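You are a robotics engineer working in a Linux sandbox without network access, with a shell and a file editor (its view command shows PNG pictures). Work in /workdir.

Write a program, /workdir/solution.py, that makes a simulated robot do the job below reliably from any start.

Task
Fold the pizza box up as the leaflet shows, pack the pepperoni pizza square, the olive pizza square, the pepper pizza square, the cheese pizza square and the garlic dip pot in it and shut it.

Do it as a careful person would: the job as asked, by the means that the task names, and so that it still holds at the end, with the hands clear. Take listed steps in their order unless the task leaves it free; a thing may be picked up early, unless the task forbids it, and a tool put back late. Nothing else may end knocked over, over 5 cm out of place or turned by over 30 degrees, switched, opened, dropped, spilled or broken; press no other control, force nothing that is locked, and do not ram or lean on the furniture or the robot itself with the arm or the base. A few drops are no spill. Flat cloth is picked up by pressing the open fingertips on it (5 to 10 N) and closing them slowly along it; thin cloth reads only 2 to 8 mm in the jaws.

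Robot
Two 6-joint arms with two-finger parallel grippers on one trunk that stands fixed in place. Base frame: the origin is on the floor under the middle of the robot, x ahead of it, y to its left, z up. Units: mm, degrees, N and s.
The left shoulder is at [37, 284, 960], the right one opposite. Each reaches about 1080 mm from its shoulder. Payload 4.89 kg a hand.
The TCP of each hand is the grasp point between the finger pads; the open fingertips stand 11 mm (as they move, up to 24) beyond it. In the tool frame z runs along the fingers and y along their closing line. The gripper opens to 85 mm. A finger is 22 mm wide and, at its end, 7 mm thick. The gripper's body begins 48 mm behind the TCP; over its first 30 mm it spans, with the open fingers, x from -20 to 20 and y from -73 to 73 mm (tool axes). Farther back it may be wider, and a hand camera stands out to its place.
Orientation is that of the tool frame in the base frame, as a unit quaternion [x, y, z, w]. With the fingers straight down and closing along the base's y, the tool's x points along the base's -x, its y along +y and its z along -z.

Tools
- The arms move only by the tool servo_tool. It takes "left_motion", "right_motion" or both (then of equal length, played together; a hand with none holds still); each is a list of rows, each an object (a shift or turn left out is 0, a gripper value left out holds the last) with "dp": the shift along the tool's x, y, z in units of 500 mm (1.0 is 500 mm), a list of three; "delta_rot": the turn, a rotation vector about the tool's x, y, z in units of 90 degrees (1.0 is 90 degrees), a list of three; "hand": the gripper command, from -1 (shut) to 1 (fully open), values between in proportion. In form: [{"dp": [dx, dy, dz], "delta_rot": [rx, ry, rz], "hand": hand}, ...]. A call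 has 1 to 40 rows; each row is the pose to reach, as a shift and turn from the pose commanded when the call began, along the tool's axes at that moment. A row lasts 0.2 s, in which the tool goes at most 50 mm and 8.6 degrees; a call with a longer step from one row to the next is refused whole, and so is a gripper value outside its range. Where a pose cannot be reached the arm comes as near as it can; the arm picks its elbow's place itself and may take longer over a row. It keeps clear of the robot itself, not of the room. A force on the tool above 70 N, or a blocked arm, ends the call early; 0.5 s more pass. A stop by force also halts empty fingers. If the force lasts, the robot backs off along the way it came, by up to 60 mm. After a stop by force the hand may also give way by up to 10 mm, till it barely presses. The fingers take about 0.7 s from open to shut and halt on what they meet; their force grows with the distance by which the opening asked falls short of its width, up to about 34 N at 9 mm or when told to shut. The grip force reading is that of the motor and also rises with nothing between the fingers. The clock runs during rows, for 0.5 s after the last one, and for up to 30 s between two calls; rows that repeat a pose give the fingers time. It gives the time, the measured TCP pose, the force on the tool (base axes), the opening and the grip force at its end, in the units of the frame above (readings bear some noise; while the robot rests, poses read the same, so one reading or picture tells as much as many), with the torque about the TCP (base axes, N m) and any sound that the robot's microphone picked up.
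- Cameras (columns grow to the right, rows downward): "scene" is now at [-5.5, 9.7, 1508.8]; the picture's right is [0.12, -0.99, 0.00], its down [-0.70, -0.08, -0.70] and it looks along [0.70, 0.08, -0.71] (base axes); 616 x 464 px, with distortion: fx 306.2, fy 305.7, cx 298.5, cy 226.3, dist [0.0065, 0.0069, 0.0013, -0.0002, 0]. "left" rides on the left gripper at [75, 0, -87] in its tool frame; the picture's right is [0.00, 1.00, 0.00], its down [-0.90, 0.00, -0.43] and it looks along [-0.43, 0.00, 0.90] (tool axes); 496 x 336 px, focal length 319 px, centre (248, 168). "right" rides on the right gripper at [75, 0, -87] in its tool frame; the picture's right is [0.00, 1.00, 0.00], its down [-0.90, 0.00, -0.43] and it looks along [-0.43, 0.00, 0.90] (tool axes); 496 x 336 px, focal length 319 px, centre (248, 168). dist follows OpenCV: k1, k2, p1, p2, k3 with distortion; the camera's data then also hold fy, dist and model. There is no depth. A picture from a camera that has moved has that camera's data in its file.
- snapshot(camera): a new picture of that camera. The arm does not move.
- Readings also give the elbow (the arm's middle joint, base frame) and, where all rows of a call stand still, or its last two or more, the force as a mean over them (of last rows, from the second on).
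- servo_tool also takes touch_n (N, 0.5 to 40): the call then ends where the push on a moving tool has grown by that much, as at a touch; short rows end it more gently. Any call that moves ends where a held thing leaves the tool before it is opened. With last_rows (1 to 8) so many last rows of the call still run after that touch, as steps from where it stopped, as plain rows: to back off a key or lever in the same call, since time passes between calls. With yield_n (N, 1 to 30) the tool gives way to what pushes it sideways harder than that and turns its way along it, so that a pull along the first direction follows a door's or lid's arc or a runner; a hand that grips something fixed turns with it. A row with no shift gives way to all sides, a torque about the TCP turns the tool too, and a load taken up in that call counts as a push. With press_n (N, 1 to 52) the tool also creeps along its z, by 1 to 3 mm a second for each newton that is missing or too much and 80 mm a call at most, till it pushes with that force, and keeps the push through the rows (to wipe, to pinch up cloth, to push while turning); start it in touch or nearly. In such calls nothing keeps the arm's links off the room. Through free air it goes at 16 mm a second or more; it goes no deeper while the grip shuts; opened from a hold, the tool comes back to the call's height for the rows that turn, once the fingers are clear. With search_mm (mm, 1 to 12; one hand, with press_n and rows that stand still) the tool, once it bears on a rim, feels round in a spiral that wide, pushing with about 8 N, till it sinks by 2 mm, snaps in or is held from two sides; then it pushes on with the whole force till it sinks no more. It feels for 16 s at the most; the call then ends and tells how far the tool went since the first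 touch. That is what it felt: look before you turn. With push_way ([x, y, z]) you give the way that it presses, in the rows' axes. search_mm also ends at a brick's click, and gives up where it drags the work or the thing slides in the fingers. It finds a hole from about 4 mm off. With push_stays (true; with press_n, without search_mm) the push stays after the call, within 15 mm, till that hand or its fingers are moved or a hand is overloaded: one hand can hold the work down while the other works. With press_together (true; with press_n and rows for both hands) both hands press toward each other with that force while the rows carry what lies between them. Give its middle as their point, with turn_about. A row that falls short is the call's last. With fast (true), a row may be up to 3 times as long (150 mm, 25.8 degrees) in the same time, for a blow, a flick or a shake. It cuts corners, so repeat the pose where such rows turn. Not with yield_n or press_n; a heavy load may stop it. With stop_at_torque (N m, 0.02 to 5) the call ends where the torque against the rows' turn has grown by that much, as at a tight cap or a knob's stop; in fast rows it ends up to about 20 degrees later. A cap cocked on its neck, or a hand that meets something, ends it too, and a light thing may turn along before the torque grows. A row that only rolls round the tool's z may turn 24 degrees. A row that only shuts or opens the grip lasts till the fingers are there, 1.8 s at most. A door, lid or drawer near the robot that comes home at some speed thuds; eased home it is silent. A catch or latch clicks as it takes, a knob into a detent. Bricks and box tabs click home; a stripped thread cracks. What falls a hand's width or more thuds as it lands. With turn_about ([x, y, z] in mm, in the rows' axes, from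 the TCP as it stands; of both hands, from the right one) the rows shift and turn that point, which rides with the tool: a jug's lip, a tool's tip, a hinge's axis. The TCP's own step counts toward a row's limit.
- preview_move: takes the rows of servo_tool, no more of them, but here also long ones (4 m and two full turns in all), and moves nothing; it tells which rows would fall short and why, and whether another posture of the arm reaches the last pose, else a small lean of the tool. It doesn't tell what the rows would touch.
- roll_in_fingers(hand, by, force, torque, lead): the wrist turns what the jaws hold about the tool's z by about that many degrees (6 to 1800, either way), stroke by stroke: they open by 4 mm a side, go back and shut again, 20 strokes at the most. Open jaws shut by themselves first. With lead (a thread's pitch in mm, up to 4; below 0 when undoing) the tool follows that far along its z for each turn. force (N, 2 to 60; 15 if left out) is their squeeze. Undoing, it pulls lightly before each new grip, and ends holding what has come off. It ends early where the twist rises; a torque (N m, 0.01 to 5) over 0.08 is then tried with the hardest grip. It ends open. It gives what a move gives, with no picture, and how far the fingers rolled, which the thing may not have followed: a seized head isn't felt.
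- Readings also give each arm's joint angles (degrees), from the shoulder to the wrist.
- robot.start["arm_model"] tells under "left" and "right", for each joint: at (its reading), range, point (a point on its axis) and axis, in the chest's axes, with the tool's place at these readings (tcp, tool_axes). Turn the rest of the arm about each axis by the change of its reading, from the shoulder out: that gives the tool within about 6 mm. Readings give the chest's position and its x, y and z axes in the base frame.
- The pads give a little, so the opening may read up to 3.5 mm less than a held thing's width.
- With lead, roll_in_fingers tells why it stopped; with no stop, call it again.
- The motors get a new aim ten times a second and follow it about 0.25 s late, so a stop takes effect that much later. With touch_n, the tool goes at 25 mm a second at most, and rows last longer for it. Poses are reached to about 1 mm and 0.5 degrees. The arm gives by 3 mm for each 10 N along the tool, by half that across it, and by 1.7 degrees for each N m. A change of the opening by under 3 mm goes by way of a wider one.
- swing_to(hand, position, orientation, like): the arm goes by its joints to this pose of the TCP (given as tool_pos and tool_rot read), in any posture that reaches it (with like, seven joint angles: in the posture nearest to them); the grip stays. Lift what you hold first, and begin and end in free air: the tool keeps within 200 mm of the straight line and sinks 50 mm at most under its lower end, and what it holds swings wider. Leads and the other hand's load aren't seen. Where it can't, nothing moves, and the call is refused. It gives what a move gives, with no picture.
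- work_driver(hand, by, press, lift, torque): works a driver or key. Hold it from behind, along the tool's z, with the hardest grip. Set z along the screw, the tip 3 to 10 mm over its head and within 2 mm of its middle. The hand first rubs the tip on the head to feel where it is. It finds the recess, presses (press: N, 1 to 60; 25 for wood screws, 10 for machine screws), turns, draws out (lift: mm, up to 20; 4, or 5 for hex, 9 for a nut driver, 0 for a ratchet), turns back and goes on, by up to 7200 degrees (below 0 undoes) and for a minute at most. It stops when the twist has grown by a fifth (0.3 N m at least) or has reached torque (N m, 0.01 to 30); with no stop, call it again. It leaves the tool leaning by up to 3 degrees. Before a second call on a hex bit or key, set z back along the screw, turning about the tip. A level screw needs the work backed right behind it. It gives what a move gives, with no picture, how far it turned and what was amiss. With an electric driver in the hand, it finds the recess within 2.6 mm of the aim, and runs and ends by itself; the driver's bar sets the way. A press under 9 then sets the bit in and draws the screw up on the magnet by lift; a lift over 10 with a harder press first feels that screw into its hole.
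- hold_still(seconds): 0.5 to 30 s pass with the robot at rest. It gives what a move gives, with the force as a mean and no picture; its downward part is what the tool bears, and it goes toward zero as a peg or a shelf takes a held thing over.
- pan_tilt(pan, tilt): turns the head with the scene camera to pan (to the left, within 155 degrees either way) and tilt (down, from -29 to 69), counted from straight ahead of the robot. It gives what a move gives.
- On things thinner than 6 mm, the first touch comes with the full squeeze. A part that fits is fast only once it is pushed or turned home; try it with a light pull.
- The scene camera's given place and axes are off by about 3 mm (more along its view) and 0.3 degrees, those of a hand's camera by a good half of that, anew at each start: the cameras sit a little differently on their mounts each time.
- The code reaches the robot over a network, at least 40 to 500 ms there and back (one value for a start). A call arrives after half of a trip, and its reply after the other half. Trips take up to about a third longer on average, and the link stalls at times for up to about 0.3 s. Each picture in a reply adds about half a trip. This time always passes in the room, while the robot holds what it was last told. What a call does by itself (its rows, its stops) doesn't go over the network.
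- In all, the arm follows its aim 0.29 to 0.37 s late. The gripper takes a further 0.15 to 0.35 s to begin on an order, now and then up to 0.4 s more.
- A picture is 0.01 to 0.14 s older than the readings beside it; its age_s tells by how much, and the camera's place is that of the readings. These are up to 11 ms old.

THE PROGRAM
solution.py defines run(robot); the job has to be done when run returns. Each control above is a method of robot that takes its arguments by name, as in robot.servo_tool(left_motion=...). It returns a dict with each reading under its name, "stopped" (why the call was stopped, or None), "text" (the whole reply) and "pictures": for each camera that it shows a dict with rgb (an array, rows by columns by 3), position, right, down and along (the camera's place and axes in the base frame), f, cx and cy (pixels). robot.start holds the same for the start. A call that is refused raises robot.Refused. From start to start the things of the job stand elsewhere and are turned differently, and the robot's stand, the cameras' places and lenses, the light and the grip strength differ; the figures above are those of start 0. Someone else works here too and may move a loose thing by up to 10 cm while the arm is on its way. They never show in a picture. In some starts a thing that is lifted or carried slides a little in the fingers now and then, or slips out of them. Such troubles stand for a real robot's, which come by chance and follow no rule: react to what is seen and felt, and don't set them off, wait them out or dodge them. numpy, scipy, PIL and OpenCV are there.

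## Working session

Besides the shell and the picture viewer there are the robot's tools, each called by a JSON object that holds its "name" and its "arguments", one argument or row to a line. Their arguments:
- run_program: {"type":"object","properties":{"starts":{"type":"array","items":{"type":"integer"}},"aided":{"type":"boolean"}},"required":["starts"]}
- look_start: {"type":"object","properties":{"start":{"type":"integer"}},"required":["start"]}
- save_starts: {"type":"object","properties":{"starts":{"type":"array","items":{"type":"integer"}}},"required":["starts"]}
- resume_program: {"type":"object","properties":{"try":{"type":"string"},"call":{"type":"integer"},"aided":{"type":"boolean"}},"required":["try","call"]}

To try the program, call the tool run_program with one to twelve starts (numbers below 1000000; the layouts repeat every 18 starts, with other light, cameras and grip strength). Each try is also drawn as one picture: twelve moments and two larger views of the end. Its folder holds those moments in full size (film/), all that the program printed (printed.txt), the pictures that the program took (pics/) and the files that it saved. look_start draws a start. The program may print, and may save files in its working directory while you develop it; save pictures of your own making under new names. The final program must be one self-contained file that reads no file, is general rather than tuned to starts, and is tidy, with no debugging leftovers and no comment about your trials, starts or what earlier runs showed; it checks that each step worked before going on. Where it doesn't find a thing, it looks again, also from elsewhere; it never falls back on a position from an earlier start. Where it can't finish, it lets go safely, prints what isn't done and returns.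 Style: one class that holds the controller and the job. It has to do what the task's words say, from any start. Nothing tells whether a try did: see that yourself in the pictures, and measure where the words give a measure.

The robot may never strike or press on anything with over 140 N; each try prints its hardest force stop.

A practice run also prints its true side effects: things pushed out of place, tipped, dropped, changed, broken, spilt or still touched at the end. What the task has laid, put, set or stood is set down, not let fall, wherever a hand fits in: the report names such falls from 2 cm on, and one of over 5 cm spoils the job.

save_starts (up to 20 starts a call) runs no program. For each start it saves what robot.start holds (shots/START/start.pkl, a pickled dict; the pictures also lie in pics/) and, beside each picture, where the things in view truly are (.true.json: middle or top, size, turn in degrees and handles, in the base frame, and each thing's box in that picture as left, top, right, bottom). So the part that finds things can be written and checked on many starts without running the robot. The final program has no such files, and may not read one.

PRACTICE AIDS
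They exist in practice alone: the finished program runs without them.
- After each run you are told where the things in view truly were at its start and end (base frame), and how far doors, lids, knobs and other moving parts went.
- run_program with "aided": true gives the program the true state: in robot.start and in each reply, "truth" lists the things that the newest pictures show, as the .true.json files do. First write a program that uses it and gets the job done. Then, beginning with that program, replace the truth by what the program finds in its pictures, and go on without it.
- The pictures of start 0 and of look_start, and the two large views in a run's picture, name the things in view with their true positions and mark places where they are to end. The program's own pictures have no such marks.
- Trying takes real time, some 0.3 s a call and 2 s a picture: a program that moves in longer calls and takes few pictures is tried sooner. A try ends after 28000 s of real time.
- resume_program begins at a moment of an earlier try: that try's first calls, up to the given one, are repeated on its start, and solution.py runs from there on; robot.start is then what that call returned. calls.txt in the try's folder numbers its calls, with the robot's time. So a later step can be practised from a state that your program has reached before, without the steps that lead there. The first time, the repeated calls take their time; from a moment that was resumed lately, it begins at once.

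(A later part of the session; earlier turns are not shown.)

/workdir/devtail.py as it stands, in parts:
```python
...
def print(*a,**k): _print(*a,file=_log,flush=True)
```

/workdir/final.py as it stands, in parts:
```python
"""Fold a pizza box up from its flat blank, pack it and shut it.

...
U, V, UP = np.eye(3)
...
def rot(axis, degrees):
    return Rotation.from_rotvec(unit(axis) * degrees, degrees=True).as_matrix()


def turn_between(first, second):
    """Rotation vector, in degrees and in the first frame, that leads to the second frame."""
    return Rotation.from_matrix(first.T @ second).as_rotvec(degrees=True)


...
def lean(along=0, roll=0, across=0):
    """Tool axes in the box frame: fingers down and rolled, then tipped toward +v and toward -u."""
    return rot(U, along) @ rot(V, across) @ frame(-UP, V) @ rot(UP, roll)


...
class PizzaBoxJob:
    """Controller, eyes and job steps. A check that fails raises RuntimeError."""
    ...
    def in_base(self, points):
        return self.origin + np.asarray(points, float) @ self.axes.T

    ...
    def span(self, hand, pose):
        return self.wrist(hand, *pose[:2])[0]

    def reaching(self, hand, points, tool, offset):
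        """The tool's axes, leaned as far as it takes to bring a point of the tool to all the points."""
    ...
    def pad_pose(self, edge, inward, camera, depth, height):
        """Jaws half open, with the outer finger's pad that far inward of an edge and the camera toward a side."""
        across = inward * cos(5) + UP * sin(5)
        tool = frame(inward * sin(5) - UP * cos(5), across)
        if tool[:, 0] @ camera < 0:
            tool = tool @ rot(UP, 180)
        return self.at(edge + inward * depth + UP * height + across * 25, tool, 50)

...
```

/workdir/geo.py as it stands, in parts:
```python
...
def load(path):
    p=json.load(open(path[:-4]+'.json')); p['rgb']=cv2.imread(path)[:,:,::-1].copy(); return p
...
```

View /workdir/runs/038_start46/film.png

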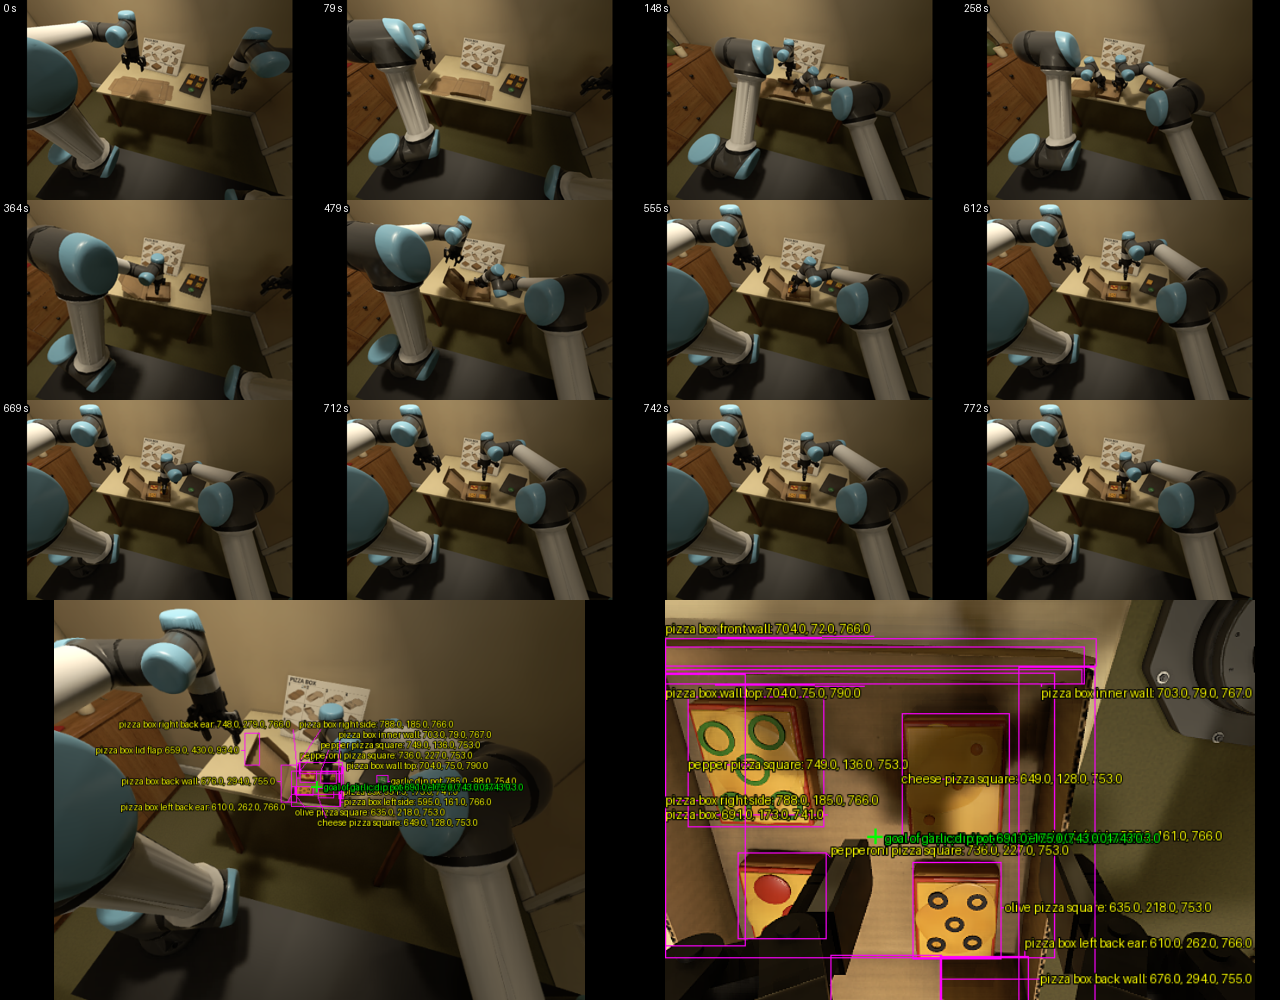

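```bash
cd /workdir && sed -n '/STEP 7/,$p' runs/038_start18/log.txt | cut -c1-190 | grep -v "locate:" ; echo; sed -n '/STEP 8/,/STEP 10/p' runs/038_start46/log.txt | cut -c1-190 | grep -v "locate:"
```

```text
STEP 7 lock the front wall call 100
   FIT sr  q=21.0 [695.4 193.2 740.4] -0.6 err[ 0.4  0.2  0.4 -0.6] LBE=88 LFE=89 LS=81 RBE=89 RFE=90 RS=81
#104 187s engage:725 r tip[  -0.7 -186.6   27.7] e[-0.7 -2.5 -2.5] F[0.4 0.6 0.8] w50 j-157 oF[-3.1 -3.8 32.6] 
#105 190s engage:728 r tip[   1.3 -185.     2.2] e[ 1.3 -0.8  8. ] F[1.1 0.2 2.2] w50 j-157 oF[-3.3 -3.1 31.2] TOUCH
#106 192s press:276 r tip[   2.  -173.     1.9] e[0.8 7.2 0.8] F[  0.2 -14.6   2. ] w52 j-156 oF[-2.7  4.  30.9] 
#107 197s scoop:747 r tip[   2.1 -143.    46. ] e[0.1 0.2 6.3] F[-1.5 -9.2 11. ] w51 j-154 oF[-1.7  4.9 29.5] 
#108 198s scoop:750 r tip[   1.8 -186.3   36.3] e[-0.1  4.6  0.7] F[ 0.3 -0.8  0.6] w50 j-157 oF[-2.7  5.4 30.7] 
#109 202s roll_front:832 r tip[  -0.9 -145.6   68.3] e[-1.  -2.4  0.2] F[ 1.  -2.4  0.8] w0 j-153 oF[-2.6  4.2 30.5] 
      -> err[-0.5 -3.8  0.4 -0.6] FW=38 IW=50 LBE=88 LFE=89 LS=81 RBE=89 RFE=90 RS=81 WT=13
#112 206s roll_front:835 r tip[ -0.5 -83.2  57.9] e[-0.6  0.   2.2] F[1.7 0.3 5.1] w39 j-149 oF[-1.6  4.8 30.7] 
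      -> err[-0.5 -3.8  0.4 -0.6] FW=91 IW=68 LBE=88 LFE=97 LS=81 RBE=89 RFE=97 RS=81 WT=15
#115 209s roll_front:841 r tip[  0.  -83.7  41.4] e[-0.   1.9 10.7] F[ 0.1 -2.1  3.8] w33 j-150 oF[-1.5  3.9 30.4] stopped in row 6 (right hand): the held thing left the tool; the commanded 
      -> err[-0.5 -3.8  0.4 -0.6] FW=91 IW=105 LBE=88 LS=82 RBE=89 RS=83 WT=14
#118 211s roll_front:841 r tip[  0.3 -85.5  37.7] e[0.3 0.4 7.2] F[0.5 0.7 3.3] w30 j-149 oF[-1.5  4.4 31.8] 
      -> err[-0.5 -3.8  0.4 -0.6] FW=91 IW=112 LBE=88 LS=84 RBE=89 RS=84 WT=15
#121 213s roll_front:841 r tip[  0.5 -87.8  32.3] e[ 0.3  5.2 13.2] F[-3.9  9.  23.2] w24 j-149 oF[ 0.1  3.7 29.3] 
      -> err[-0.5 -3.8  0.4 -0.6] FW=90 IW=119 LBE=88 LS=85 RBE=89 RS=85 WT=23
#124 216s roll_front:844 r tip[ -0.6 -95.1  32.8] e[-0.7  2.1  4.7] F[-3.7 -2.7 13.4] w9 j-154 oF[-0.1  2.5 29.8] 
      -> err[-0.5 -2.8  0.4 -0.6] FW=91 IW=121 LBE=88 LS=88 RBE=89 RS=88 WT=57
#127 219s press:276 r tip[ -0.2 -95.3  32. ] e[-0.5  1.9  3.7] F[-3.8 -3.  19.1] w10 j-154 oF[-0.6  3.6 29.9] 
#128 221s press:276 r tip[  0.1 -95.3  20.6] e[-2.  -0.4 -7.3] F[-2.  -4.2 33.3] w10 j-154 oF[-0.6  3.4 31.1] 
#129 223s press:276 r tip[ -0.2 -95.4  17.3] e[-2.8 -0.6  3.8] F[-1.5 -4.9 47. ] w10 j-153 oF[-1.4  3.9 31.9]  heard: click, click
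#130 226s roll_front:850 r tip[ -5.1 -94.2  16.7] e[-4.6  0.3  7. ] F[-2.2  1.6 42.3] w55 j-152 oF[-0.6  4.6 30.9] 
      -> err[-0.5 -2.8  0.4 -0.6] FW=90 IW=90 LBE=88 LS=89 RBE=89 RS=89 WT=90
#133 228s rise:281 r tip[ -3.5 -95.8  88.3] e[ -3.4  -1.2 -15.2] F[-0.4  0.4 -0.7] w55 j-154 oF[-1.6  1.7 29.8] 
   AFTER 7 err[-0.5 -2.8  0.4 -0.6] FW=89 IW=89 LBE=88 LS=89 RBE=89 RS=89 WT=90
STEP 8 fold the back wall up call 134
#135 230s rise:281 l tip[ -1.5  41.6 104.6] e[-2.2  0.4 -7.3] F[-0.3 -0.8 -0.8] w0 j-94 oF[-0.5  0.5  0.6] 
#136 233s hold:696 l tip[-65.5 250.6 201.2] e[1.4 0.7 0.7] F[ 0.1 -0.9 -0.4] w85 j-17 
#137 236s hold:697 r tip[-17.6  19.5  60. ] e[-2.6 -0.5 -0.1] F[-0.7 -0.2  0.3] w0 j-136 
#138 240s hold:699 r tip[-14.   21.4   7.5] e[ 1.   1.3 15.4] F[0.4 0.9 1.7] w0 j-136 oF[0.6 0.3 0. ] TOUCH
#139 242s press:276 r tip[-14.   21.    6.3] e[ 0.9  0.3 -1.3] F[-2.4 -1.1 30.2] w0 j-136 oF[-0.1 -0.5 -0.4] 
   FIT sl  q=14.9 [696.8 196.  740.4] -0.4 err[ 0.8  0.   0.4 -0.4] FW=89 IW=89 LBE=88 LS=89 RBE=89 RS=89 WT=90
#143 246s engage:725 l tip[ -0.1 363.1  30.4] e[-0.  -1.5  0.2] F[0.5 0.1 1. ] w50 j-27 oF[-2.2 -1.2 30.6] 
#144 249s engage:728 l tip[  2.1 363.8   2.3] e[ 2.  -0.9  8.1] F[1.1 0.7 1.5] w50 j-27 oF[-1.5 -0.4 30.8] TOUCH
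#145 251s press:276 l tip[  3.4 354.7   3. ] e[ 1.4 -4.3  1.6] F[ 1.7 15.9  0.5] w52 j-26 oF[-2.8 -6.3 30.5] 
#146 255s scoop:747 l tip[  3.2 338.9  33.3] e[0.1 1.5 3.4] F[-0.1 11.1  8.5] w52 j-24 oF[-2.1 -5.3 30.8] 
#147 256s scoop:750 l tip[  1.9 368.3  25. ] e[-1.2 -3.3 -0.6] F[-0.6 -0.1 -0.2] w50 j-27 oF[-2.8 -8.1 31.9] 
#148 260s raise_back:877 l tip[  0.7 230.7 205.8] e[0.8 1.3 1.8] F[-0.5  1.8 -0.1] w50 j-15 oF[-1.9 -5.  29.9] 
#149 263s raise_back:878 l tip[  1.9 252.5 201.7] e[ 2.   0.  -0.8] F[-0.7 -2.2  0. ] w3 j-16 oF[-1.7 -5.3 31.2] 
#150 266s raise_back:880 l tip[  1.4  46.8 253.5] e[ 1.5  1.8 -0.7] F[-2.8 -0.5  0.6] w3 j10 oF[-1.1 -3.6 30.6] 
#151 270s raise_back:881 l tip[  1.7  45.2 258.2] e[1.8 0.3 4. ] F[-2.3  2.7 -8.2] w3 j10 oF[-1.6 -4.6 30.7] 
#152 273s raise_back:882 l tip[  0.3 204.5 236.6] e[ 0.3 -0.6 -0. ] F[ 0.  -1.2 -0.7] w80 j-11 oF[-3.2 -2.9 30.6] 
#153 275s raise_back:884 l tip[ -0.1 225.6 295.5] e[-0.3  0.8 -1.1] F[ 0.3 -0.7 -0.4] w80 j-13 oF[-2.7 -2.8 30.1] 
#154 277s rise:281 r tip[-14.6  20.  100.9] e[ -0.9   0.2 -11.3] F[ 0.1 -0.1  0.2] w0 j-136 oF[0.7 0.3 0.4] 
#155 282s arrange:676 r tip[-203.7 -614.6  339.8] e[-0.8  2.7  0.9] F[-0.4  0.2  0.2] w85 j-18 
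   FIT sl  q=30.1 [695.6 195.2 740.4] -0.5 err[ 0.6  0.2  0.4 -0.5] BW=29 FW=89 IW=89 LBE=88 LS=89 L=16 RBE=89 RS=89 WT=90
#159 292s carry:665 l tip[-104.2    0.3   65.8] e[-1.   0.3  1.8] F[ 0.6 -0.4 -0.5] w44 j-81 
#160 295s carry:666 l tip[-99.3  -1.6  26.6] e[ 0.  -1.6 -0.4] F[ 0.1 -0.2  0.2] w44 j-80 
#161 298s carry:667 l tip[-100.3   -1.6   27.4] e[-0.9 -1.7  0.5] F[-1.   0.7  2.6] w3 j-80 
#162 300s carry:670 l tip[-98.7  -0.3  28.8] e[ 0.7 -0.3  0.9] F[-0.7 -0.5 -0.4] w3 j-63 
#163 303s carry:671 l tip[-98.9  -1.   27.8] e[ 0.5 -1.  -0.2] F[-0.5  0.6 -0.8] w40 j-63 
#164 304s rise:281 l tip[-99.5   1.4 109.4] e[-0.3  1.9 -0.7] F[ 0.7 -0.5  0.7] w40 j-64 
   FIT sl  q=36.1 [701.  126.1 740.4] 8.9 err[ 1.  -0.1  0.4 -0.1] BW=27 FW=89 IW=89 LBE=88 LS=89 L=15 RBE=89 RS=89 WT=90
   AFTER 8 err[ 1.  -0.1  0.4 -0.1] BW=27 FW=89 IW=89 LBE=88 LS=89 L=15 RBE=89 RS=89 WT=90
STEP 9 fold the lid's far wing in call 168
#169 311s hold:696 l tip[  0.   22.4 219.6] e[ 0.  -1.6 -0.4] F[1.4 0.3 0.4] w85 j103 
#170 317s hold:697 r tip[-15.1  17.1  59.7] e[-0.2 -2.8 -0.3] F[-0.2  0.8  0. ] w0 j-151 
#171 321s hold:699 r tip[-14.7  19.4   7.7] e[ 0.2 -0.5 15.7] F[0.8 0.4 3. ] w0 j-150 oF[-0.2  0.6  0.2] TOUCH
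#172 323s press:276 r tip[-14.8  19.4   6.2] e[ 1.   0.4 -1.1] F[-1.3  0.8 31.1] w0 j-150 oF[ 0.2 -0.4 -1. ] 
   FIT sl  q=5.6 [701.1 128.1 740.4] 8.8 err[ 1.4  1.9  0.4 -0.2] BW=27 FW=89 IW=89 LBE=88 LS=89 L=15 RBE=89 RS=89 WT=90
#176 328s bend_by_grip:896 l tip[136.5 269.6 210.5] e[ 0.2  0.1 -2.3] F[ 0.8 -0.1  0.5] w80 j-24 oF[-3.1  0.4 31.5] 
#177 329s bend_by_grip:897 l tip[127.6 253.6 190. ] e[0.6 0.4 0.5] F[ 0.3 -0.9  0.3] w80 j-23 oF[-2.6  1.4 32.3] 
#178 332s bend_by_grip:898 l tip[117.  235.9 166.5] e[ 4.   7.3 12.1] F[0.7 0.5 0. ] w80 j-22 oF[-1.9  1.4 31. ] TOUCH
   FAILED the fingers met the lid call 178
Could not fold the lid's far wing in the fingers met the lid
   AFTER 9 err[ 0.4  2.1  0.4 -0.2] BW=24 FW=89 IW=89 LBE=88 LS=89 LF=14 RBE=89 RS=89 WT=90
Not done: fold the lid's far wing in; fold the lid's near wing in; fold the lid's flap in; pack the pepperoni pizza square; pack the olive pizza square; pack the pepper pizza square; pack th

STEP 8 fold the back wall up call 131
#132 281s rise:281 l tip[ -2.4  45.1 105.5] e[-2.4  0.4 -5.3] F[0.2 0.6 0. ] w0 j-100 oF[-0.5 -0.3 -0.4] 
#133 285s hold:696 l tip[-67.2 249.8 200.2] e[-0.3 -0.2 -0.2] F[-0.1  0.8  0.5] w85 j-22 
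#134 288s hold:697 r tip[-14.8  18.8  59.3] e[ 0.2 -1.2 -0.8] F[-0.5 -0.2  0. ] w0 j-133 
#135 292s hold:699 r tip[-15.   19.3   7.8] e[-0.  -0.7 15.7] F[-0.8  0.1  2.1] w0 j-133 oF[-0.   0.2 -0.6] TOUCH
#136 295s press:276 r tip[-14.9  19.    6.2] e[ 0.7  0.2 -1.4] F[-2.3 -0.2 30.8] w0 j-133 oF[-0.2  0.6  0.7] 
   FIT sl  q=13.8 [692.9 254.  740.4] -0.1 err[ 0.9 -1.   0.4 -0.1] FW=89 IW=94 LBE=90 LS=89 RBE=90 RS=89 WT=85
#140 301s engage:725 l tip[ -2.  365.2  26.7] e[-2.1  0.7 -3.5] F[ 0.3 -0.4 -1.5] w50 j-31 oF[-3.1 -0.9 31.3] 
#141 304s engage:728 l tip[  1.8 362.    2.7] e[ 1.8 -2.5  8.5] F[-0.3 -1.6  0.9] w50 j-31 oF[-2.2 -0.  31. ] TOUCH
#142 306s press:276 l tip[  2.6 354.4   3.5] e[ 0.8 -3.2  1.3] F[ 1.5 16.2 -0.1] w52 j-30 oF[-3.9 -4.8 31.6] 
#143 311s scoop:747 l tip[  2.2 338.5  33.8] e[-0.3  1.4  3.3] F[-0.5 10.1  7. ] w52 j-28 oF[-3.1 -5.4 31.9] 
#144 312s scoop:750 l tip[  1.  368.3  24.7] e[-1.4 -3.  -1.4] F[-0.7  0.4 -1. ] w50 j-31 oF[-4.4 -5.3 32. ] 
#145 317s raise_back:877 l tip[  0.5 229.4 203.8] e[ 0.5  0.1 -0.2] F[-0.5  1.1 -0.3] w50 j-20 oF[-3.  -3.5 30.5] 
#146 319s raise_back:878 l tip[  0.7 251.4 201.1] e[ 0.7 -1.1 -1.4] F[-2.  -0.9 -0.2] w3 j-21 oF[-2.6 -4.3 32.5] 
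#147 323s raise_back:880 l tip[ -0.1  45.5 255.1] e[-0.1  0.6  1. ] F[ 0.3  1.4 -2.9] w3 j5 oF[-1.8 -2.  32.1] 
#148 326s raise_back:881 l tip[ -0.1  43.5 258.3] e[-0.1 -1.3  4.2] F[ 0.8  2.6 -8.4] w3 j5 oF[-2.1 -4.7 32.3] 
#149 330s raise_back:882 l tip[  1.3 206.6 237.5] e[1.4 1.6 1. ] F[-0.   0.2 -0.3] w80 j-16 oF[-0.4 -3.6 31.5] 
#150 332s raise_back:884 l tip[  0.5 224.2 297.5] e[-0.1 -1.6  0.5] F[-0.9  0.3 -0.6] w80 j-18 oF[-0.4 -1.1 31. ] 
#151 334s rise:281 r tip[-15.4  16.3  99.5] e[ -2.1  -2.7 -12.6] F[-0.3 -0.   0.4] w0 j-133 oF[ 0.  -0.3  0.1] 
#152 340s arrange:676 r tip[-201.1 -674.5  341.7] e[ 0.8 -0.3  2.7] F[-0.1  1.  -0.1] w85 j-18 
   FIT sl  q=29.4 [691.6 254.  740.4] -0.7 err[-0.4  1.   0.4  0.3] BW=33 IW=94 LBE=90 LS=89 L=17 RBE=90 RS=89 WT=85
#156 351s carry:665 l tip[-105.4    1.3   65. ] e[-2.3  1.3  1.1] F[-0.5 -0.8  0.1] w44 j-88 
#157 354s carry:666 l tip[-101.2    0.5   27.2] e[-1.9  0.4  0.3] F[ 0.1 -0.3  0.4] w44 j-88 
#158 357s carry:667 l tip[-100.9   -0.5   27.5] e[-1.6 -0.6  0.6] F[ 0.2 -0.4 -0.5] w3 j-88 
#159 360s carry:670 l tip[-101.2    0.3   27.5] e[-1.6  0.2 -0.4] F[-0.4  0.2 -0.2] w3 j-69 
#160 362s carry:671 l tip[-99.2   0.3  28.2] e[0.4 0.2 0.2] F[-0.5  0.4  0. ] w40 j-69 
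#161 364s rise:281 l tip[-99.9   0.4 109.2] e[-0.6  0.3 -0.7] F[-0.6 -0.8 -0.5] w40 j-69 
   FIT sl  q=25.7 [696.  176.8 740.4] 8.5 err[ 0.3  1.8  0.4 -0.5] BW=30 FW=89 IW=94 LBE=90 LS=89 L=16 RBE=90 RS=89 WT=85
   AFTER 8 err[ 0.3  1.8  0.4 -0.5] BW=30 FW=89 IW=94 LBE=90 LS=89 L=16 RBE=90 RS=89 WT=85
STEP 9 fold the lid's far wing in call 165
#166 373s hold:696 l tip[  1.   23.8 219.8] e[ 0.9 -0.2 -0.1] F[-0.5  0.1  0.2] w85 j98 
#167 380s hold:697 r tip[-15.5  21.3  60.6] e[-0.5  1.4  0.6] F[-0.3  0.1  0.4] w0 j-147 
#168 384s hold:699 r tip[-15.2  19.6   7.7] e[-0.2 -0.4 15.7] F[-0.6 -0.7  1.8] w0 j-147 oF[-0.1 -0.3 -0.6] TOUCH
#169 386s press:276 r tip[-15.6  19.1   6.5] e[ 0.4 -0.3 -1.1] F[-2.6  1.1 32.8] w0 j-147 oF[ 0.2  1.1 -0.3] 
   FIT sl  q=17.9 [695.6 177.4 740.4] 8.1 err[-1.   2.6  0.4 -0.9] BW=30 FW=89 IW=94 LBE=90 LS=89 L=16 RBE=90 RS=89 WT=85
#173 393s bend_by_grip:896 l tip[135.1 269.9 214.8] e[-1.2  0.2  1.8] F[-0.1  0.4  0.6] w81 j-28 oF[-3.4 -0.2 32.6] 
#174 395s bend_by_grip:897 l tip[127.3 253.4 190.2] e[0.3 0.1 0.5] F[-0.5 -0.1  0.3] w81 j-27 oF[-2.6  0.3 31.6] 
#175 398s bend_by_grip:898 l tip[113.6 229.  154.4] e[ 0.5  0.3 -0.2] F[0.  0.2 0.3] w81 j-25 oF[-1.7  1.8 31.8] 
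#176 401s bend_by_grip:899 l tip[113.3 228.4 154.2] e[ 0.2 -0.  -0.2] F[-0.4 -1.2 -0.7] w3 j-26 oF[-1.5  1.8 32.5] 
#177 407s bend_by_grip:901 l tip[ 78.6 215.3 162.3] e[ 0.1  0.1 -1.2] F[-1.4 -2.3 -2. ] w3 j-135 oF[-0.8  2.  32.2] 
#178 411s bend_by_grip:902 l tip[109.6 239.4 245.5] e[ 1.4  0.9 -0.5] F[ 0.   0.1 -0.2] w30 j-83 oF[-0.8  1.2 31.5] 
#179 416s fold_wing:920 l tip[ 94.  206.4 157.8] e[-0.6 -0.6 -0.1] F[-0.5 -0.3 -0.2] w80 j20 oF[-1.1 -1.5 32.3] 
#180 421s fold_wing:922 l tip[ 68.6 225.2 154. ] e[ 0.5 -1.4 -0.4] F[ 1.9 -1.9 -1.4] w7 j-26 oF[-4.9  2.9 32. ] 
#181 424s fold_wing:924 l tip[ 94.5 269.8 225.9] e[0.  2.3 1.1] F[-0.3 -0.3 -0.7] w81 j-28 oF[-4.4  0.1 32.7] 
   AFTER 9 err[-0.3  0.5  0.4 -1.9] BW=34 FW=89 IW=94 LBE=90 LS=89 RBE=90 RS=89 WT=85
STEP 10 fold the lid's near wing in call 182
```

```bash
cd /workdir && sed -n '/STEP 9/,$p' runs/038_start35/log.txt | cut -c1-190 | grep -v "locate:" ; echo; sed -n '/STEP 1 /,/STEP 3/p' runs/038_start33/log.txt | cut -c1-190 | grep -v "locate:"; sed -n '/STEP 6 /,$p' runs/038_start33/log.txt | cut -c1-190 | grep -v "locate:" | head -12;  for k in 18 22 38 46; do sed -n '/STEP 10/,/STEP 11/p' runs/038_start$k/log.txt | cut -c1-150 | grep "fold_wing\|AFTER"; done
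```

```text
STEP 9 fold the lid's far wing in call 164
#165 368s hold:696 l tip[ -0.   23.2 221. ] e[-0.  -0.8  1.1] F[-0.1 -0.1 -0.2] w85 j99 
#166 374s hold:697 r tip[-13.8  22.6  61.9] e[1.2 2.6 1.8] F[ 0.3 -0.3 -0.1] w0 j-150 
#167 379s hold:699 r tip[-15.3  19.1   7.9] e[-0.2 -0.9 15.8] F[0.6 0.3 2.7] w0 j-150 oF[ 0.2 -0.2  0.1] TOUCH
#168 381s press:276 r tip[-15.3  19.3   6.1] e[ 0.9  0.6 -1.5] F[-3.3 -2.3 30.6] w0 j-150 oF[ 0.6 -0.8 -0.5] 
   FIT sl  q=9.6 [746.3 164.  740.4] 8.6 err[ 0.4  0.9  0.4 -0.4] BW=30 FW=89 IW=93 LBE=90 LS=89 L=15 RBE=91 RS=89 WT=86
#172 388s bend_by_grip:896 l tip[138.9 268.4 214.3] e[ 2.7 -1.2  1.5] F[-0.6  0.1  1. ] w80 j-25 oF[-3.8 -0.7 30.3] 
#173 390s bend_by_grip:897 l tip[125.6 253.8 188.5] e[-1.3  0.7 -1. ] F[ 0.   0.2 -0.5] w80 j-25 oF[-3.3 -0.9 31.8] 
#174 393s bend_by_grip:898 l tip[111.6 229.5 154.4] e[-1.4  0.8 -0. ] F[-0.4 -0.   0.3] w80 j-23 oF[-3.  -1.1 29.9] 
#175 396s bend_by_grip:899 l tip[112.1 229.  153.9] e[-1.   0.5 -0.4] F[ 1.1 -2.5  1. ] w3 j-24 oF[-2.4  0.7 30.7] 
#176 401s bend_by_grip:901 l tip[ 77.4 215.7 162.7] e[-1.1  0.3 -0.7] F[ 1.9 -1.  -1. ] w3 j-132 oF[-2.9  1.3 30.3] 
#177 406s bend_by_grip:902 l tip[107.3 239.3 246.9] e[-1.   0.7  0.8] F[ 0.4 -0.1  0.7] w30 j-81 oF[-1.1  1.2 30.6] 
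#178 410s fold_wing:920 l tip[ 94.3 207.6 157.3] e[-0.2  0.5 -0.6] F[ 1.1  0.1 -0.3] w80 j22 oF[-3.1  0.6 29.1] 
#179 417s fold_wing:922 l tip[ 67.9 227.3 154.5] e[-0.1  0.6  0.1] F[-1.   0.5  0.8] w7 j-24 oF[-4.5  3.3 30.6] 
#180 420s fold_wing:924 l tip[ 94.1 268.8 224.6] e[-0.2  1.3  0. ] F[-0.9 -0.7 -0.1] w80 j-26 oF[-1.9  1.3 30.3] 
   AFTER 9 err[ 0.2 -1.   0.4 -1.4] BW=34 FW=89 IW=93 LBE=90 LS=89 L=17 LF=3 RBE=91 RLW=98 RS=89 WT=86
STEP 10 fold the lid's near wing in call 181
#182 423s bend_by_grip:896 l tip[-137.2  270.4  209.8] e[-1.   0.9 -3. ] F[0.6 0.5 0.6] w80 j-19 oF[-1.8  2.8 29.7] 
#183 425s bend_by_grip:897 l tip[-126.3  252.8  189.8] e[ 0.7 -0.3  0.3] F[-0.6 -0.4  0.6] w80 j-15 oF[-1.1  3.2 29.8] 
#184 428s bend_by_grip:898 l tip[-111.7  228.   157.3] e[ 1.3 -0.5  2.9] F[ 0.6  0.  -0.4] w80 j-10 oF[-0.9  1.5 30.3] 
#185 432s bend_by_grip:899 l tip[-111.3  228.5  157.1] e[1.6 0.  2.7] F[2.8 0.6 1.1] w3 j-12 oF[-1.4  2.7 31.1] 
#186 438s bend_by_grip:901 l tip[-81.  216.6 166.6] e[-2.7  0.5  3.5] F[-13.7   5.5   3.8] w4 j113 oF[ 6.6  1.5 28.9] 
#187 442s bend_by_grip:902 l tip[-108.1  237.5  248.3] e[ 0.1 -1.2  2.2] F[0.1 0.3 0.5] w30 j61 oF[ 2.4 -0.4 30.3] 
#188 447s fold_wing:920 l tip[-94.5 207.3 158.4] e[-0.1  0.3  0.6] F[0.4 0.4 0.3] w80 j-50 oF[ 1.9  0.7 30.7] 
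#189 453s fold_wing:922 l tip[-66.7 223.9 155.8] e[ 1.5 -3.3  0.1] F[ 2.7 -7.  -2.2] w36 j-8 oF[ 1.8  1.7 30.1] 
#190 455s fold_wing:924 l tip[-94.  266.8 226.3] e[ 0.2 -0.6  1.6] F[ 0.  -0.5  0. ] w80 j-15 oF[ 1.8  1.6 30.5] 
   FAILED the wing is not pinched flat call 190
Could not fold the lid's near wing in the wing is not pinched flat
   AFTER 10 err[-1.7  0.3  0.4 -0.4] BW=32 FW=89 IW=93 LBE=90 LLW=73 LS=89 L=17 LF=4 RBE=91 RLW=98 RS=89 WT=86
Not done: fold the lid's near wing in; fold the lid's flap in; pack the pepperoni pizza square; pack the olive pizza square; pack the pepper pizza square; pack the cheese pizza square; pack 

STEP 1 fold the near side up call 13
#14 20s hold:696 l tip[ -0.7 317.1 200.4] e[-0.7  0.2  0. ] F[-0.4 -0.2  0. ] w85 j-98 
#15 23s hold:697 r tip[-18.3 -53.7  59. ] e[-0.2  1.3 -1. ] F[ 0.1  1.  -0.4] w0 j-84 
#16 27s hold:699 r tip[-17.9 -55.    9.9] e[ 0.2  0.  17.9] F[0.9 0.8 1.7] w0 j-84 oF[0.3 0.3 1.5] TOUCH
#17 29s press:276 r tip[-18.2 -55.2   9.1] e[ 0.9  0.3 -0.9] F[-6.   1.6 32.2] w0 j-84 oF[ 1.  -0.5  0. ] 
   FIT sl  q=26.2 [800.1 318.5 740.3] 21.0 err[ 0.8 -0.8  0.3 -0. ] 
#21 35s engage:725 l tip[-128.7  -11.6   31.1] e[-1.2  0.4  1. ] F[ 0.6 -0.1  0.6] w50 j-66 oF[-6.1  1.9 32. ] 
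#22 38s engage:728 l tip[-127.2  -12.     2.3] e[ 0.4 -0.   8.2] F[-0.7 -0.2  2. ] w50 j-66 oF[-4.6  1.2 32. ] TOUCH
#23 42s press:276 l tip[-114.8  -12.8    2. ] e[ 7.7 -0.7  0.4] F[-15.1   4.2   4.5] w53 j-67 oF[ 2.4  1.7 29.7] 
#24 45s scoop:747 l tip[-104.3  -12.3   29.4] e[-1.7  1.1  2.2] F[-16.9   3.2   4.8] w54 j-68 oF[ 7.3  1.6 29. ] 
#25 46s scoop:750 l tip[-126.6  -12.2   24.6] e[3.7 1.2 2.1] F[ 0.2  0.  -0.2] w50 j-66 oF[ 5.5  1.4 30.9] 
#26 48s engage:727 l tip[-124.9  -12.     9.3] e[-0.3  0.1  0.2] F[ 0.  -0.2 -0.3] w50 j-66 oF[ 4.7  0.1 30.4] 
#27 49s engage:728 l tip[-125.   -11.7    2.6] e[-0.4  0.4  8.5] F[ 0.6 -0.   1.6] w50 j-66 oF[ 5.3  1.2 30.9] TOUCH
#28 52s press:276 l tip[-112.4  -12.4    2.4] e[ 8.  -0.8  0.6] F[-11.6   1.3   3.3] w52 j-67 oF[ 6.4  0.8 29.4] 
#29 57s fold_side:772 l tip[-41.3 -13.9  31.8] e[-2.9 -1.2 10.5] F[-20.4  -0.4  23.7] w56 j-70 oF[25.7 -0.1 30. ] 
#30 61s fold_side:775 l tip[-38.1 -13.9  29.9] e[-2.5 -3.  16. ] F[-19.2  -3.1  33.5] w56 j-70 oF[26.1 -0.1 28.9] 
#31 63s fold_side:779 l tip[-81.3  -9.2  80.6] e[2.2 1.3 0.7] F[-0.3  0.6  0. ] w50 j-68 oF[ 3.8 -6.7 32.9] 
   AFTER 1 err[-8.9  7.2  0.3  5. ] LFE=-59 LS=121
STEP 2 fold the far side up call 32
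#33 65s rise:281 r tip[-20.4 -57.   99.4] e[ -3.   -3.7 -12.9] F[-0.2  0.1  0. ] w0 j-83 oF[-0.6 -0.1  0.1] 
#34 70s arrange:676 r tip[-551.8 -580.2  336.9] e[ 2.  -1.6 -2.2] F[-0.1 -0.3  0. ] w85 j-18 
   FIT sl  q=15.4 [809.9 315.4 740.3] 15.8 err[-0.2 -0.6  0.3 -0.2] LS=79
#38 78s carry:665 l tip[-101.8    3.1   61.1] e[ 1.3  3.1 -2.9] F[-0.2 -0.9  0.3] w44 j-74 
#39 81s carry:666 l tip[-99.3  -2.   28.5] e[-0.  -2.   1.5] F[ 0.2  0.  -0.3] w44 j-74 
#40 83s carry:667 l tip[-98.4  -1.9  29. ] e[ 0.9 -1.9  2.1] F[ 0.3  0.  -0.4] w3 j-74 
#41 86s carry:670 l tip[-98.6  -0.7  29. ] e[ 0.8 -0.8  1.1] F[ 0.3 -0.5 -0.1] w3 j-90 
#42 89s carry:671 l tip[-99.2  -1.   28.5] e[ 0.2 -1.   0.5] F[ 0.8  1.1 -0.4] w40 j-90 
#43 90s rise:281 l tip[-99.7   0.3 110.1] e[-0.4  0.8  0.4] F[ 0.5 -0.1  0. ] w40 j-90 
   FIT sl  q=20.6 [696.7 279.9 740.3] -0.8 err[-0.3 -0.1  0.3  0.2] LS=75
#47 95s hold:696 l tip[ -0.2 315.8 200.9] e[-0.2 -1.1  0.5] F[ 0.3 -0.7  0.7] w85 j-118 
#48 100s hold:697 r tip[ -1.7 -13.2  63. ] e[-1.7  1.7  3. ] F[ 0.2 -0.1  0.6] w0 j-53 
#49 104s hold:699 r tip[ -1.  -14.1   8.6] e[-1.   0.8 16.6] F[ 0.6 -0.4  1.2] w0 j-53 oF[-0.6  0.2 -0.3] TOUCH
#50 106s press:276 r tip[ -1.1 -14.4   8. ] e[ 0.8  0.4 -0.5] F[-4.4 -0.7 29.5] w0 j-53 oF[ 0.3  0.3 -0.1] 
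   FIT sl  q=16.6 [697.  279.5 740.3] -0.7 err[-0.  -0.5  0.3  0.3] LFE=-37 LS=75
#54 112s engage:725 l tip[126.4  28.7  31.4] e[-1.2  0.6  1.2] F[ 0.3  0.3 -0.3] w50 j-92 oF[-3.4  0.3 31. ] 
#55 115s engage:728 l tip[126.9  27.5   2.4] e[-0.8 -0.6  8.2] F[-0.7  0.3  1. ] w50 j-92 oF[-2.9 -0.1 30.6] TOUCH
#56 119s press:276 l tip[116.3  28.1   4. ] e[-6.1  0.7  2.1] F[16.  -0.2 -0.8] w53 j-92 oF[-5.7 -0.5 30.7] 
#57 122s scoop:747 l tip[105.7  28.2  30.9] e[1.4 0.1 0.2] F[13.5  0.1  3.6] w53 j-92 oF[-6.4 -1.1 30.1] 
#58 123s scoop:750 l tip[128.4  27.6  23.5] e[-3.5 -0.5 -2.7] F[ 0.4  1.  -0.5] w50 j-92 oF[-6.6 -1.5 30.6] 
#59 124s engage:727 l tip[127.2  28.6   9.5] e[1.  0.4 0.3] F[ 0.3 -0.2 -1. ] w50 j-92 oF[-6.2 -0.1 31.4] 
#60 126s engage:728 l tip[126.4  28.2   2.4] e[0.2 0.  8.2] F[-0.8 -0.8  0.8] w50 j-92 oF[-6.  -1.5 29.8] TOUCH
#61 129s press:276 l tip[114.2  28.    3.8] e[-7.5 -0.3  1.9] F[ 9.7 -1.2  1.7] w52 j-92 oF[-6.5 -1.6 31.3] 
#62 133s fold_side:772 l tip[41.  28.1 27.3] e[ 1.4 -0.   4.9] F[ 7.2 -2.8 10.7] w52 j-92 oF[-4.4 -0.2 31. ] 
#63 137s fold_side:775 l tip[39.1 28.  24.4] e[ 0.2 -0.   5.3] F[ 3.6 -2.7 11.4] w52 j-93 oF[-4.8  0.5 30.4] 
#64 139s fold_side:779 l tip[84.6 26.7 84.4] e[-2.7 -1.4 -1.7] F[-0.6 -0.  -0.1] w50 j-92 oF[-6.1  0.7 30.2] 
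   AFTER 2 err[ 1.  -0.5  0.3 -0.7] LFE=-37 LS=75 RBE=-9 RFE=-9 RS=82
STEP 3 fold the near back ear in call 65
STEP 6 fold the near front ear in call 94
#95 201s fold_ear:798 r tip[-141.  -138.    75.3] e[-0.1 -0.3  0.3] F[ 0.5  1.  -0.9] w6 j-51 oF[-1.8 -1.7 30.2] 
#96 203s fold_ear:799 r tip[-150.  -133.9   23.4] e[-4.  -0.2 11.4] F[-17.1  -7.1  24.8] w14 j-51 oF[-1.3 -2.5 31.6] 
#97 206s fold_ear:800 r tip[ -91.7 -110.8   13.4] e[-0.7  1.1 -1.1] F[ 0.9  0.5 -0.6] w56 j-52 oF[-2.6 -1.9 32.6] 
#98 209s fold_ear:802 r tip[-92.  -73.5  12.1] e[0.1 0.2 0.1] F[-1.5  0.1 -0.4] w14 j-50 oF[-3.4 -1.5 32.3] 
#99 212s fold_ear:803 r tip[ -89.  -121.9   80.3] e[ 0.1 -0.1  0.3] F[ 0.2  0.6 -0.1] w46 j-53 oF[-3.3 -2.4 30.9] 
   AFTER 6 err[ 0.3 -0.6  0.3 -0.4] LBE=90 LFE=-21 LS=75 RBE=89 RS=81
STEP 7 lock the front wall call 100
   FIT sr  q=12.6 [696.5 278.3 740.3] -0.4 err[ 0.5 -0.7  0.3 -0.4] LBE=90 LS=75 RBE=89 RFE=88 RS=81
#104 219s engage:725 r tip[   0.1 -183.1   29.1] e[ 0.   0.9 -1.1] F[-0.4 -0.2 -0.1] w50 j-152 oF[-2.6 -2.3 32.2] 
#105 222s engage:728 r tip[   0.2 -184.     2.6] e[0.1 0.  8.4] F[1.6 1.  1.3] w50 j-152 oF[-2.8 -0.3 33. ] TOUCH
#106 224s press:276 r tip[   0.8 -172.7    2.1] e[1.  6.7 0.1] F[  0.4 -15.3   3.4] w53 j-150 oF[-2.6  2.9 31. ] 
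#326 552s fold_wing:920 l tip[-93.4 209.7 158.1] e[1.  2.7 0.4] F[-1.   1.   0.2] w80 j-64 oF[ 1.5  0.2 31.5] 
#327 557s fold_wing:922 l tip[-67.6 225.8 153.6] e[ 0.2 -0.9 -1. ] F[-0.5 -2.6 -3.4] w8 j-22 oF[ 1.2  1.1 32.4] 
#328 560s fold_wing:924 l tip[-95.8 270.6 224. ] e[-1.6  3.2 -0.7] F[-0.9 -0.5  0.1] w80 j-30 oF[ 2.9  0.7 31.2] 
   AFTER 10 err[-1.6  2.9  0.5  1.2] BW=33 FW=89 IW=90 LBE=90 LLW=96 LS=89 L=17 LF=3 RBE=88 RS=89 WT=89
#188 392s fold_wing:920 l tip[-93.7 206.9 158.8] e[ 0.8 -0.2  0.9] F[-0.2 -1.1 -0.7] w81 j-50 oF[ 1.1  2.4 30.2] 
#189 398s fold_wing:922 l tip[-67.5 225.9 153.6] e[ 0.6 -0.7 -0.8] F[-1.6 -1.7 -1.1] w7 j-10 oF[ 2.1  1.6 29.9] 
#190 400s fold_wing:924 l tip[-95.7 267.5 223.4] e[-1.3 -0.  -1.6] F[0.5 1.2 0.3] w81 j-17 oF[ 2.8  1.  31.1] 
   AFTER 10 err[-2.5  0.4  0.5 -0.4] BW=31 FW=89 IW=94 LBE=90 LS=89 RBE=90 RS=89 WT=85
#189 449s fold_wing:920 l tip[-95.8 207.7 158.9] e[-1.3  0.4  0.8] F[ 0.   0.  -0.4] w81 j-56 oF[ 1.5  3.2 30.7] 
#190 454s fold_wing:922 l tip[-68.9 226.  153.3] e[-0.9 -0.6 -1.1] F[ 0.2 -3.7 -3.1] w8 j-16 oF[ 3.7  3.4 30.4] 
#191 457s fold_wing:924 l tip[-94.8 268.1 224.5] e[-0.6  0.6 -0.2] F[ 0.5 -0.1  0.6] w80 j-22 oF[ 4.7  2.7 29.9] 
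   AFTER 10 err[-2.1  1.7  0.4  0.1] BW=34 FW=89 IW=94 LBE=90 LS=89 LF=3 RBE=90 RS=89 WT=85
```

```bash
cd /workdir && cat off.py dry.py | head -120; cat > r1.py <<'E'
import json,glob,pickle,numpy as np
from final import *
class R: pass
R.start=pickle.load(open('shots/0/start.pkl','rb'))
j=PizzaBoxJob(R)
def ev(x,y,yaw):
    j.origin=np.array([x,y,740.4]); j.axes=rot(UP,yaw); out=[]
    for spot in((-18,-55),(0,-15)):
        t=j.axes@lean(33,-90)
        l=j.reaching('right',[j.in_base((*spot,110))],t,24*UP)
        out.append(np.linalg.norm(turn_between(t,l)).round())
    for v in(-12,28):
        out.append(round(j.span('left',j.pad_pose(np.array([144.5,v,0]),-U,V,-8,75))))
        out.append(round(j.span('left',j.pad_pose(np.array([144.5,v,0]),-U,V,-8,0))))
    return out
for k in range(18):
    t=json.load(open(glob.glob(f'shots/{k}/pics/*scene*.true.json')[0]))
    t=t['things'] if isinstance(t,dict) else t
    b=[x for x in t if x['name']=='pizza box'][0]
    print(k,b['centre'][:2],b['yaw'],ev(*b['centre'][:2],b['yaw']))
E
python r1.py
```

```text
import pickle,json,glob,sys,time,numpy as np,cv2,collections,os
from final import *
np.set_printoptions(precision=1,suppress=True,linewidth=200)
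class R:
    def __init__(s,i=0): s.start=pickle.load(open(f'shots/{i}/start.pkl','rb'))
    def snapshot(s,camera): return s.start
def loadp(f,raw=False):
    d=pickle.load(open(f,'rb')); p=d['pic']
    p['log']=np.log(cv2.GaussianBlur(p['rgb'].astype(np.float32),(0,0),.7)+4)
    if raw:
        m=d['state']['mounts'][p['camera']]
        p['axes']=p['axes']@Rotation.from_rotvec(m[3:]).as_matrix().T; p['position']=p['position']-p['axes']@m[:3]
    return p,d['state'],d['truth']
def job(state=None):
    j=PizzaBoxJob(R())
    for k,v in (state or {}).items(): setattr(j,k,v)
    return j
# kinematic dry run: reach, joint 7 and hand-to-hand distance for each layout
from off import *
import final,sys
L=pickle.load(open('layouts.pkl','rb'))
class Dry(PizzaBoxJob):
    def __init__(s,i):
        super().__init__(R(i)); s.now=dict(s.now); l=L[i]; b=l['box']
        s.origin=np.array([*b['centre'][:2],740.]); s.axes=rot(UP,b['yaw']); s.table_edge=l['edge']; s.table_axes=l['axes']
        s.find_tray(s.picture('scene')); s.t=0; s.stat={}; s.step=''; s.robot.hold_still=lambda **k:0
        s.things={n:Food(n,np.array(l['T'][n]['centre'])+8*UP,l['T'][n]['yaw']) for n in SLOTS}
    def check(s,c,t): pass
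    def look_round(s): s.locate(left=0,right=0); s.locate(left=90,right=-90)
    def picture(s,c): return super().picture(c) if not hasattr(s,'t') else None
    def follow_box(s): pass
    def find_food(s,p,m,half,raised=0): return [] if raised else [f for f in s.things.values() if abs(f.top-m)[:2].max()<half]
    def pick(s,food,slot): s.held=food; return super().pick(food,slot)
    def place(s,slot,*a):
        super().place(slot,*a); s.things[s.held.name]=Food(s.held.name,s.in_base((*slot,22)),heading(s.axes))
    def locate(s,**rolls): s.play({h:s.view_box(h,r) for h,r in rolls.items()}); s.t+=1.5; return []
    def force(s,h): return np.array([0,0,25. if h==s.holder else 0])
    def feel(s,h,pose,n):
        p=pose[0].copy(); z=s.in_box(p+tip_length(pose[2] or 0)*pose[1][:,2])[2]
        if z<3: p[2]+=3-z
        s.t+=np.linalg.norm(p-s.aim[h][0])/20-.2; s.move(h,[(p,*pose[1:])]); return z<3
    def scoop(s,h,edge,inw,cam,L,a):
        s.travel(h,s.pad_pose(edge,inw,cam,-8,75),s.pad_pose(edge,inw,cam,-8,0)); s.t+=16; return 0
    def engage(s,*a,**k): s.t+=5; return 0
    def send(s,m,o):
        n=len(next(iter(m.values()))); s.t+=.2*n+.75
        for k in range(n):
            for h,rows in m.items():
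                p,Rr,w=rows[k]; p0,R0=s.aim[h]
                assert np.linalg.norm(p-p0)<=50 and np.linalg.norm(turn_between(R0,Rr))<=8.6
                s.aim[h]=(p,Rr); s.now[h+'_tool_pos']=p; s.now[h+'_tool_rot']=Rotation.from_matrix(Rr).as_quat()
                if w is not None: s.now[h+'_width']=w
                sp,z=s.wrist(h,p,Rr); st=s.stat.setdefault(s.step,[0,0,999,999,''])
                f=sys._getframe(1)
                while f.f_code.co_name in('play','move','travel','feel'): f=f.f_back
                if sp>st[0]: st[0]=sp; st[4]=f'{h[0]}:{f.f_code.co_name}:{f.f_lineno}'
                st[1]=max(st[1],abs(heading(z.T@Rr)))
                cam=s.in_box(p+Rr@[100,0,-78])[2]; st[3]=min(st[3],cam)
            pts=[np.array([[0,0,20],[0,0,-30],[0,40,-65],[0,-40,-65],[0,0,-110],[70,0,-95],[0,0,-170],[0,0,-242]])@s.aim[h][1].T+s.aim[h][0] for h in HANDS]
            r=np.array([12,22,25,25,40,30,45,55])
            st[2]=min(st[2],(np.linalg.norm(pts[0][:,None]-pts[1],axis=-1)-r[:,None]-r).min())
        s.now.update(stopped=None,text='')
if __name__=='__main__':
  for i in map(int,sys.argv[1:]) if sys.argv[1:] else range(18):
    j=Dry(i); out=[]
    for k,(name,f) in enumerate(j.steps()):
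        j.step=k; f()
        if k in(2,9): out.append(f'{j.origin[:2]} {heading(j.axes):.0f}')
    print(i,*out,'t=%.0f'%j.t,*[f'\n    {k}: span {v[0]:.0f} {v[4]} j7 {v[1]:.0f} gap {v[2]:.0f} cam {v[3]:.0f}' for k,v in j.stat.items() if v[0]>805 or v[1]>170 or v[2]<10 or v[3]<32])
0 [799.0, 186.0] 12.0 [np.float64(0.0), np.float64(0.0), 815, 807, 798, 790]
1 [809.0, 215.0] -11.0 [np.float64(0.0), np.float64(0.0), 828, 820, 826, 818]
2 [758.0, 248.0] 24.0 [np.float64(0.0), np.float64(6.0), 750, 741, 729, 720]
3 [806.0, 244.0] 15.0 [np.float64(3.0), np.float64(12.0), 807, 799, 792, 783]
4 [733.0, 188.0] -7.0 [np.float64(0.0), np.float64(0.0), 763, 754, 756, 747]
5 [746.0, 267.0] -51.0 [np.float64(0.0), np.float64(0.0), 720, 711, 742, 733]
6 [739.0, 264.0] 5.0 [np.float64(0.0), np.float64(0.0), 745, 736, 735, 726]
7 [740.0, 178.0] 5.0 [np.float64(0.0), np.float64(0.0), 766, 757, 752, 743]
8 [755.0, 176.0] 23.0 [np.float64(0.0), np.float64(0.0), 762, 753, 739, 729]
9 [787.0, 197.0] 32.0 [np.float64(9.0), np.float64(12.0), 775, 766, 749, 740]
10 [717.0, 258.0] 2.0 [np.float64(0.0), np.float64(0.0), 726, 717, 718, 708]
11 [786.0, 144.0] -6.0 [np.float64(0.0), np.float64(0.0), 826, 818, 818, 810]
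12 [702.0, 178.0] -35.0 [np.float64(0.0), np.float64(0.0), 731, 722, 740, 730]
13 [794.0, 83.0] 18.0 [np.float64(0.0), np.float64(0.0), 832, 823, 808, 800]
14 [816.0, 113.0] 37.0 [np.float64(12.0), np.float64(12.0), 812, 804, 781, 773]
15 [799.0, 319.0] 21.0 [np.float64(18.0), np.float64(30.0), 786, 778, 770, 762]
16 [824.0, 221.0] 23.0 [np.float64(12.0), np.float64(18.0), 820, 812, 800, 791]
17 [779.0, 205.0] -13.0 [np.float64(0.0), np.float64(0.0), 802, 794, 800, 792]
```

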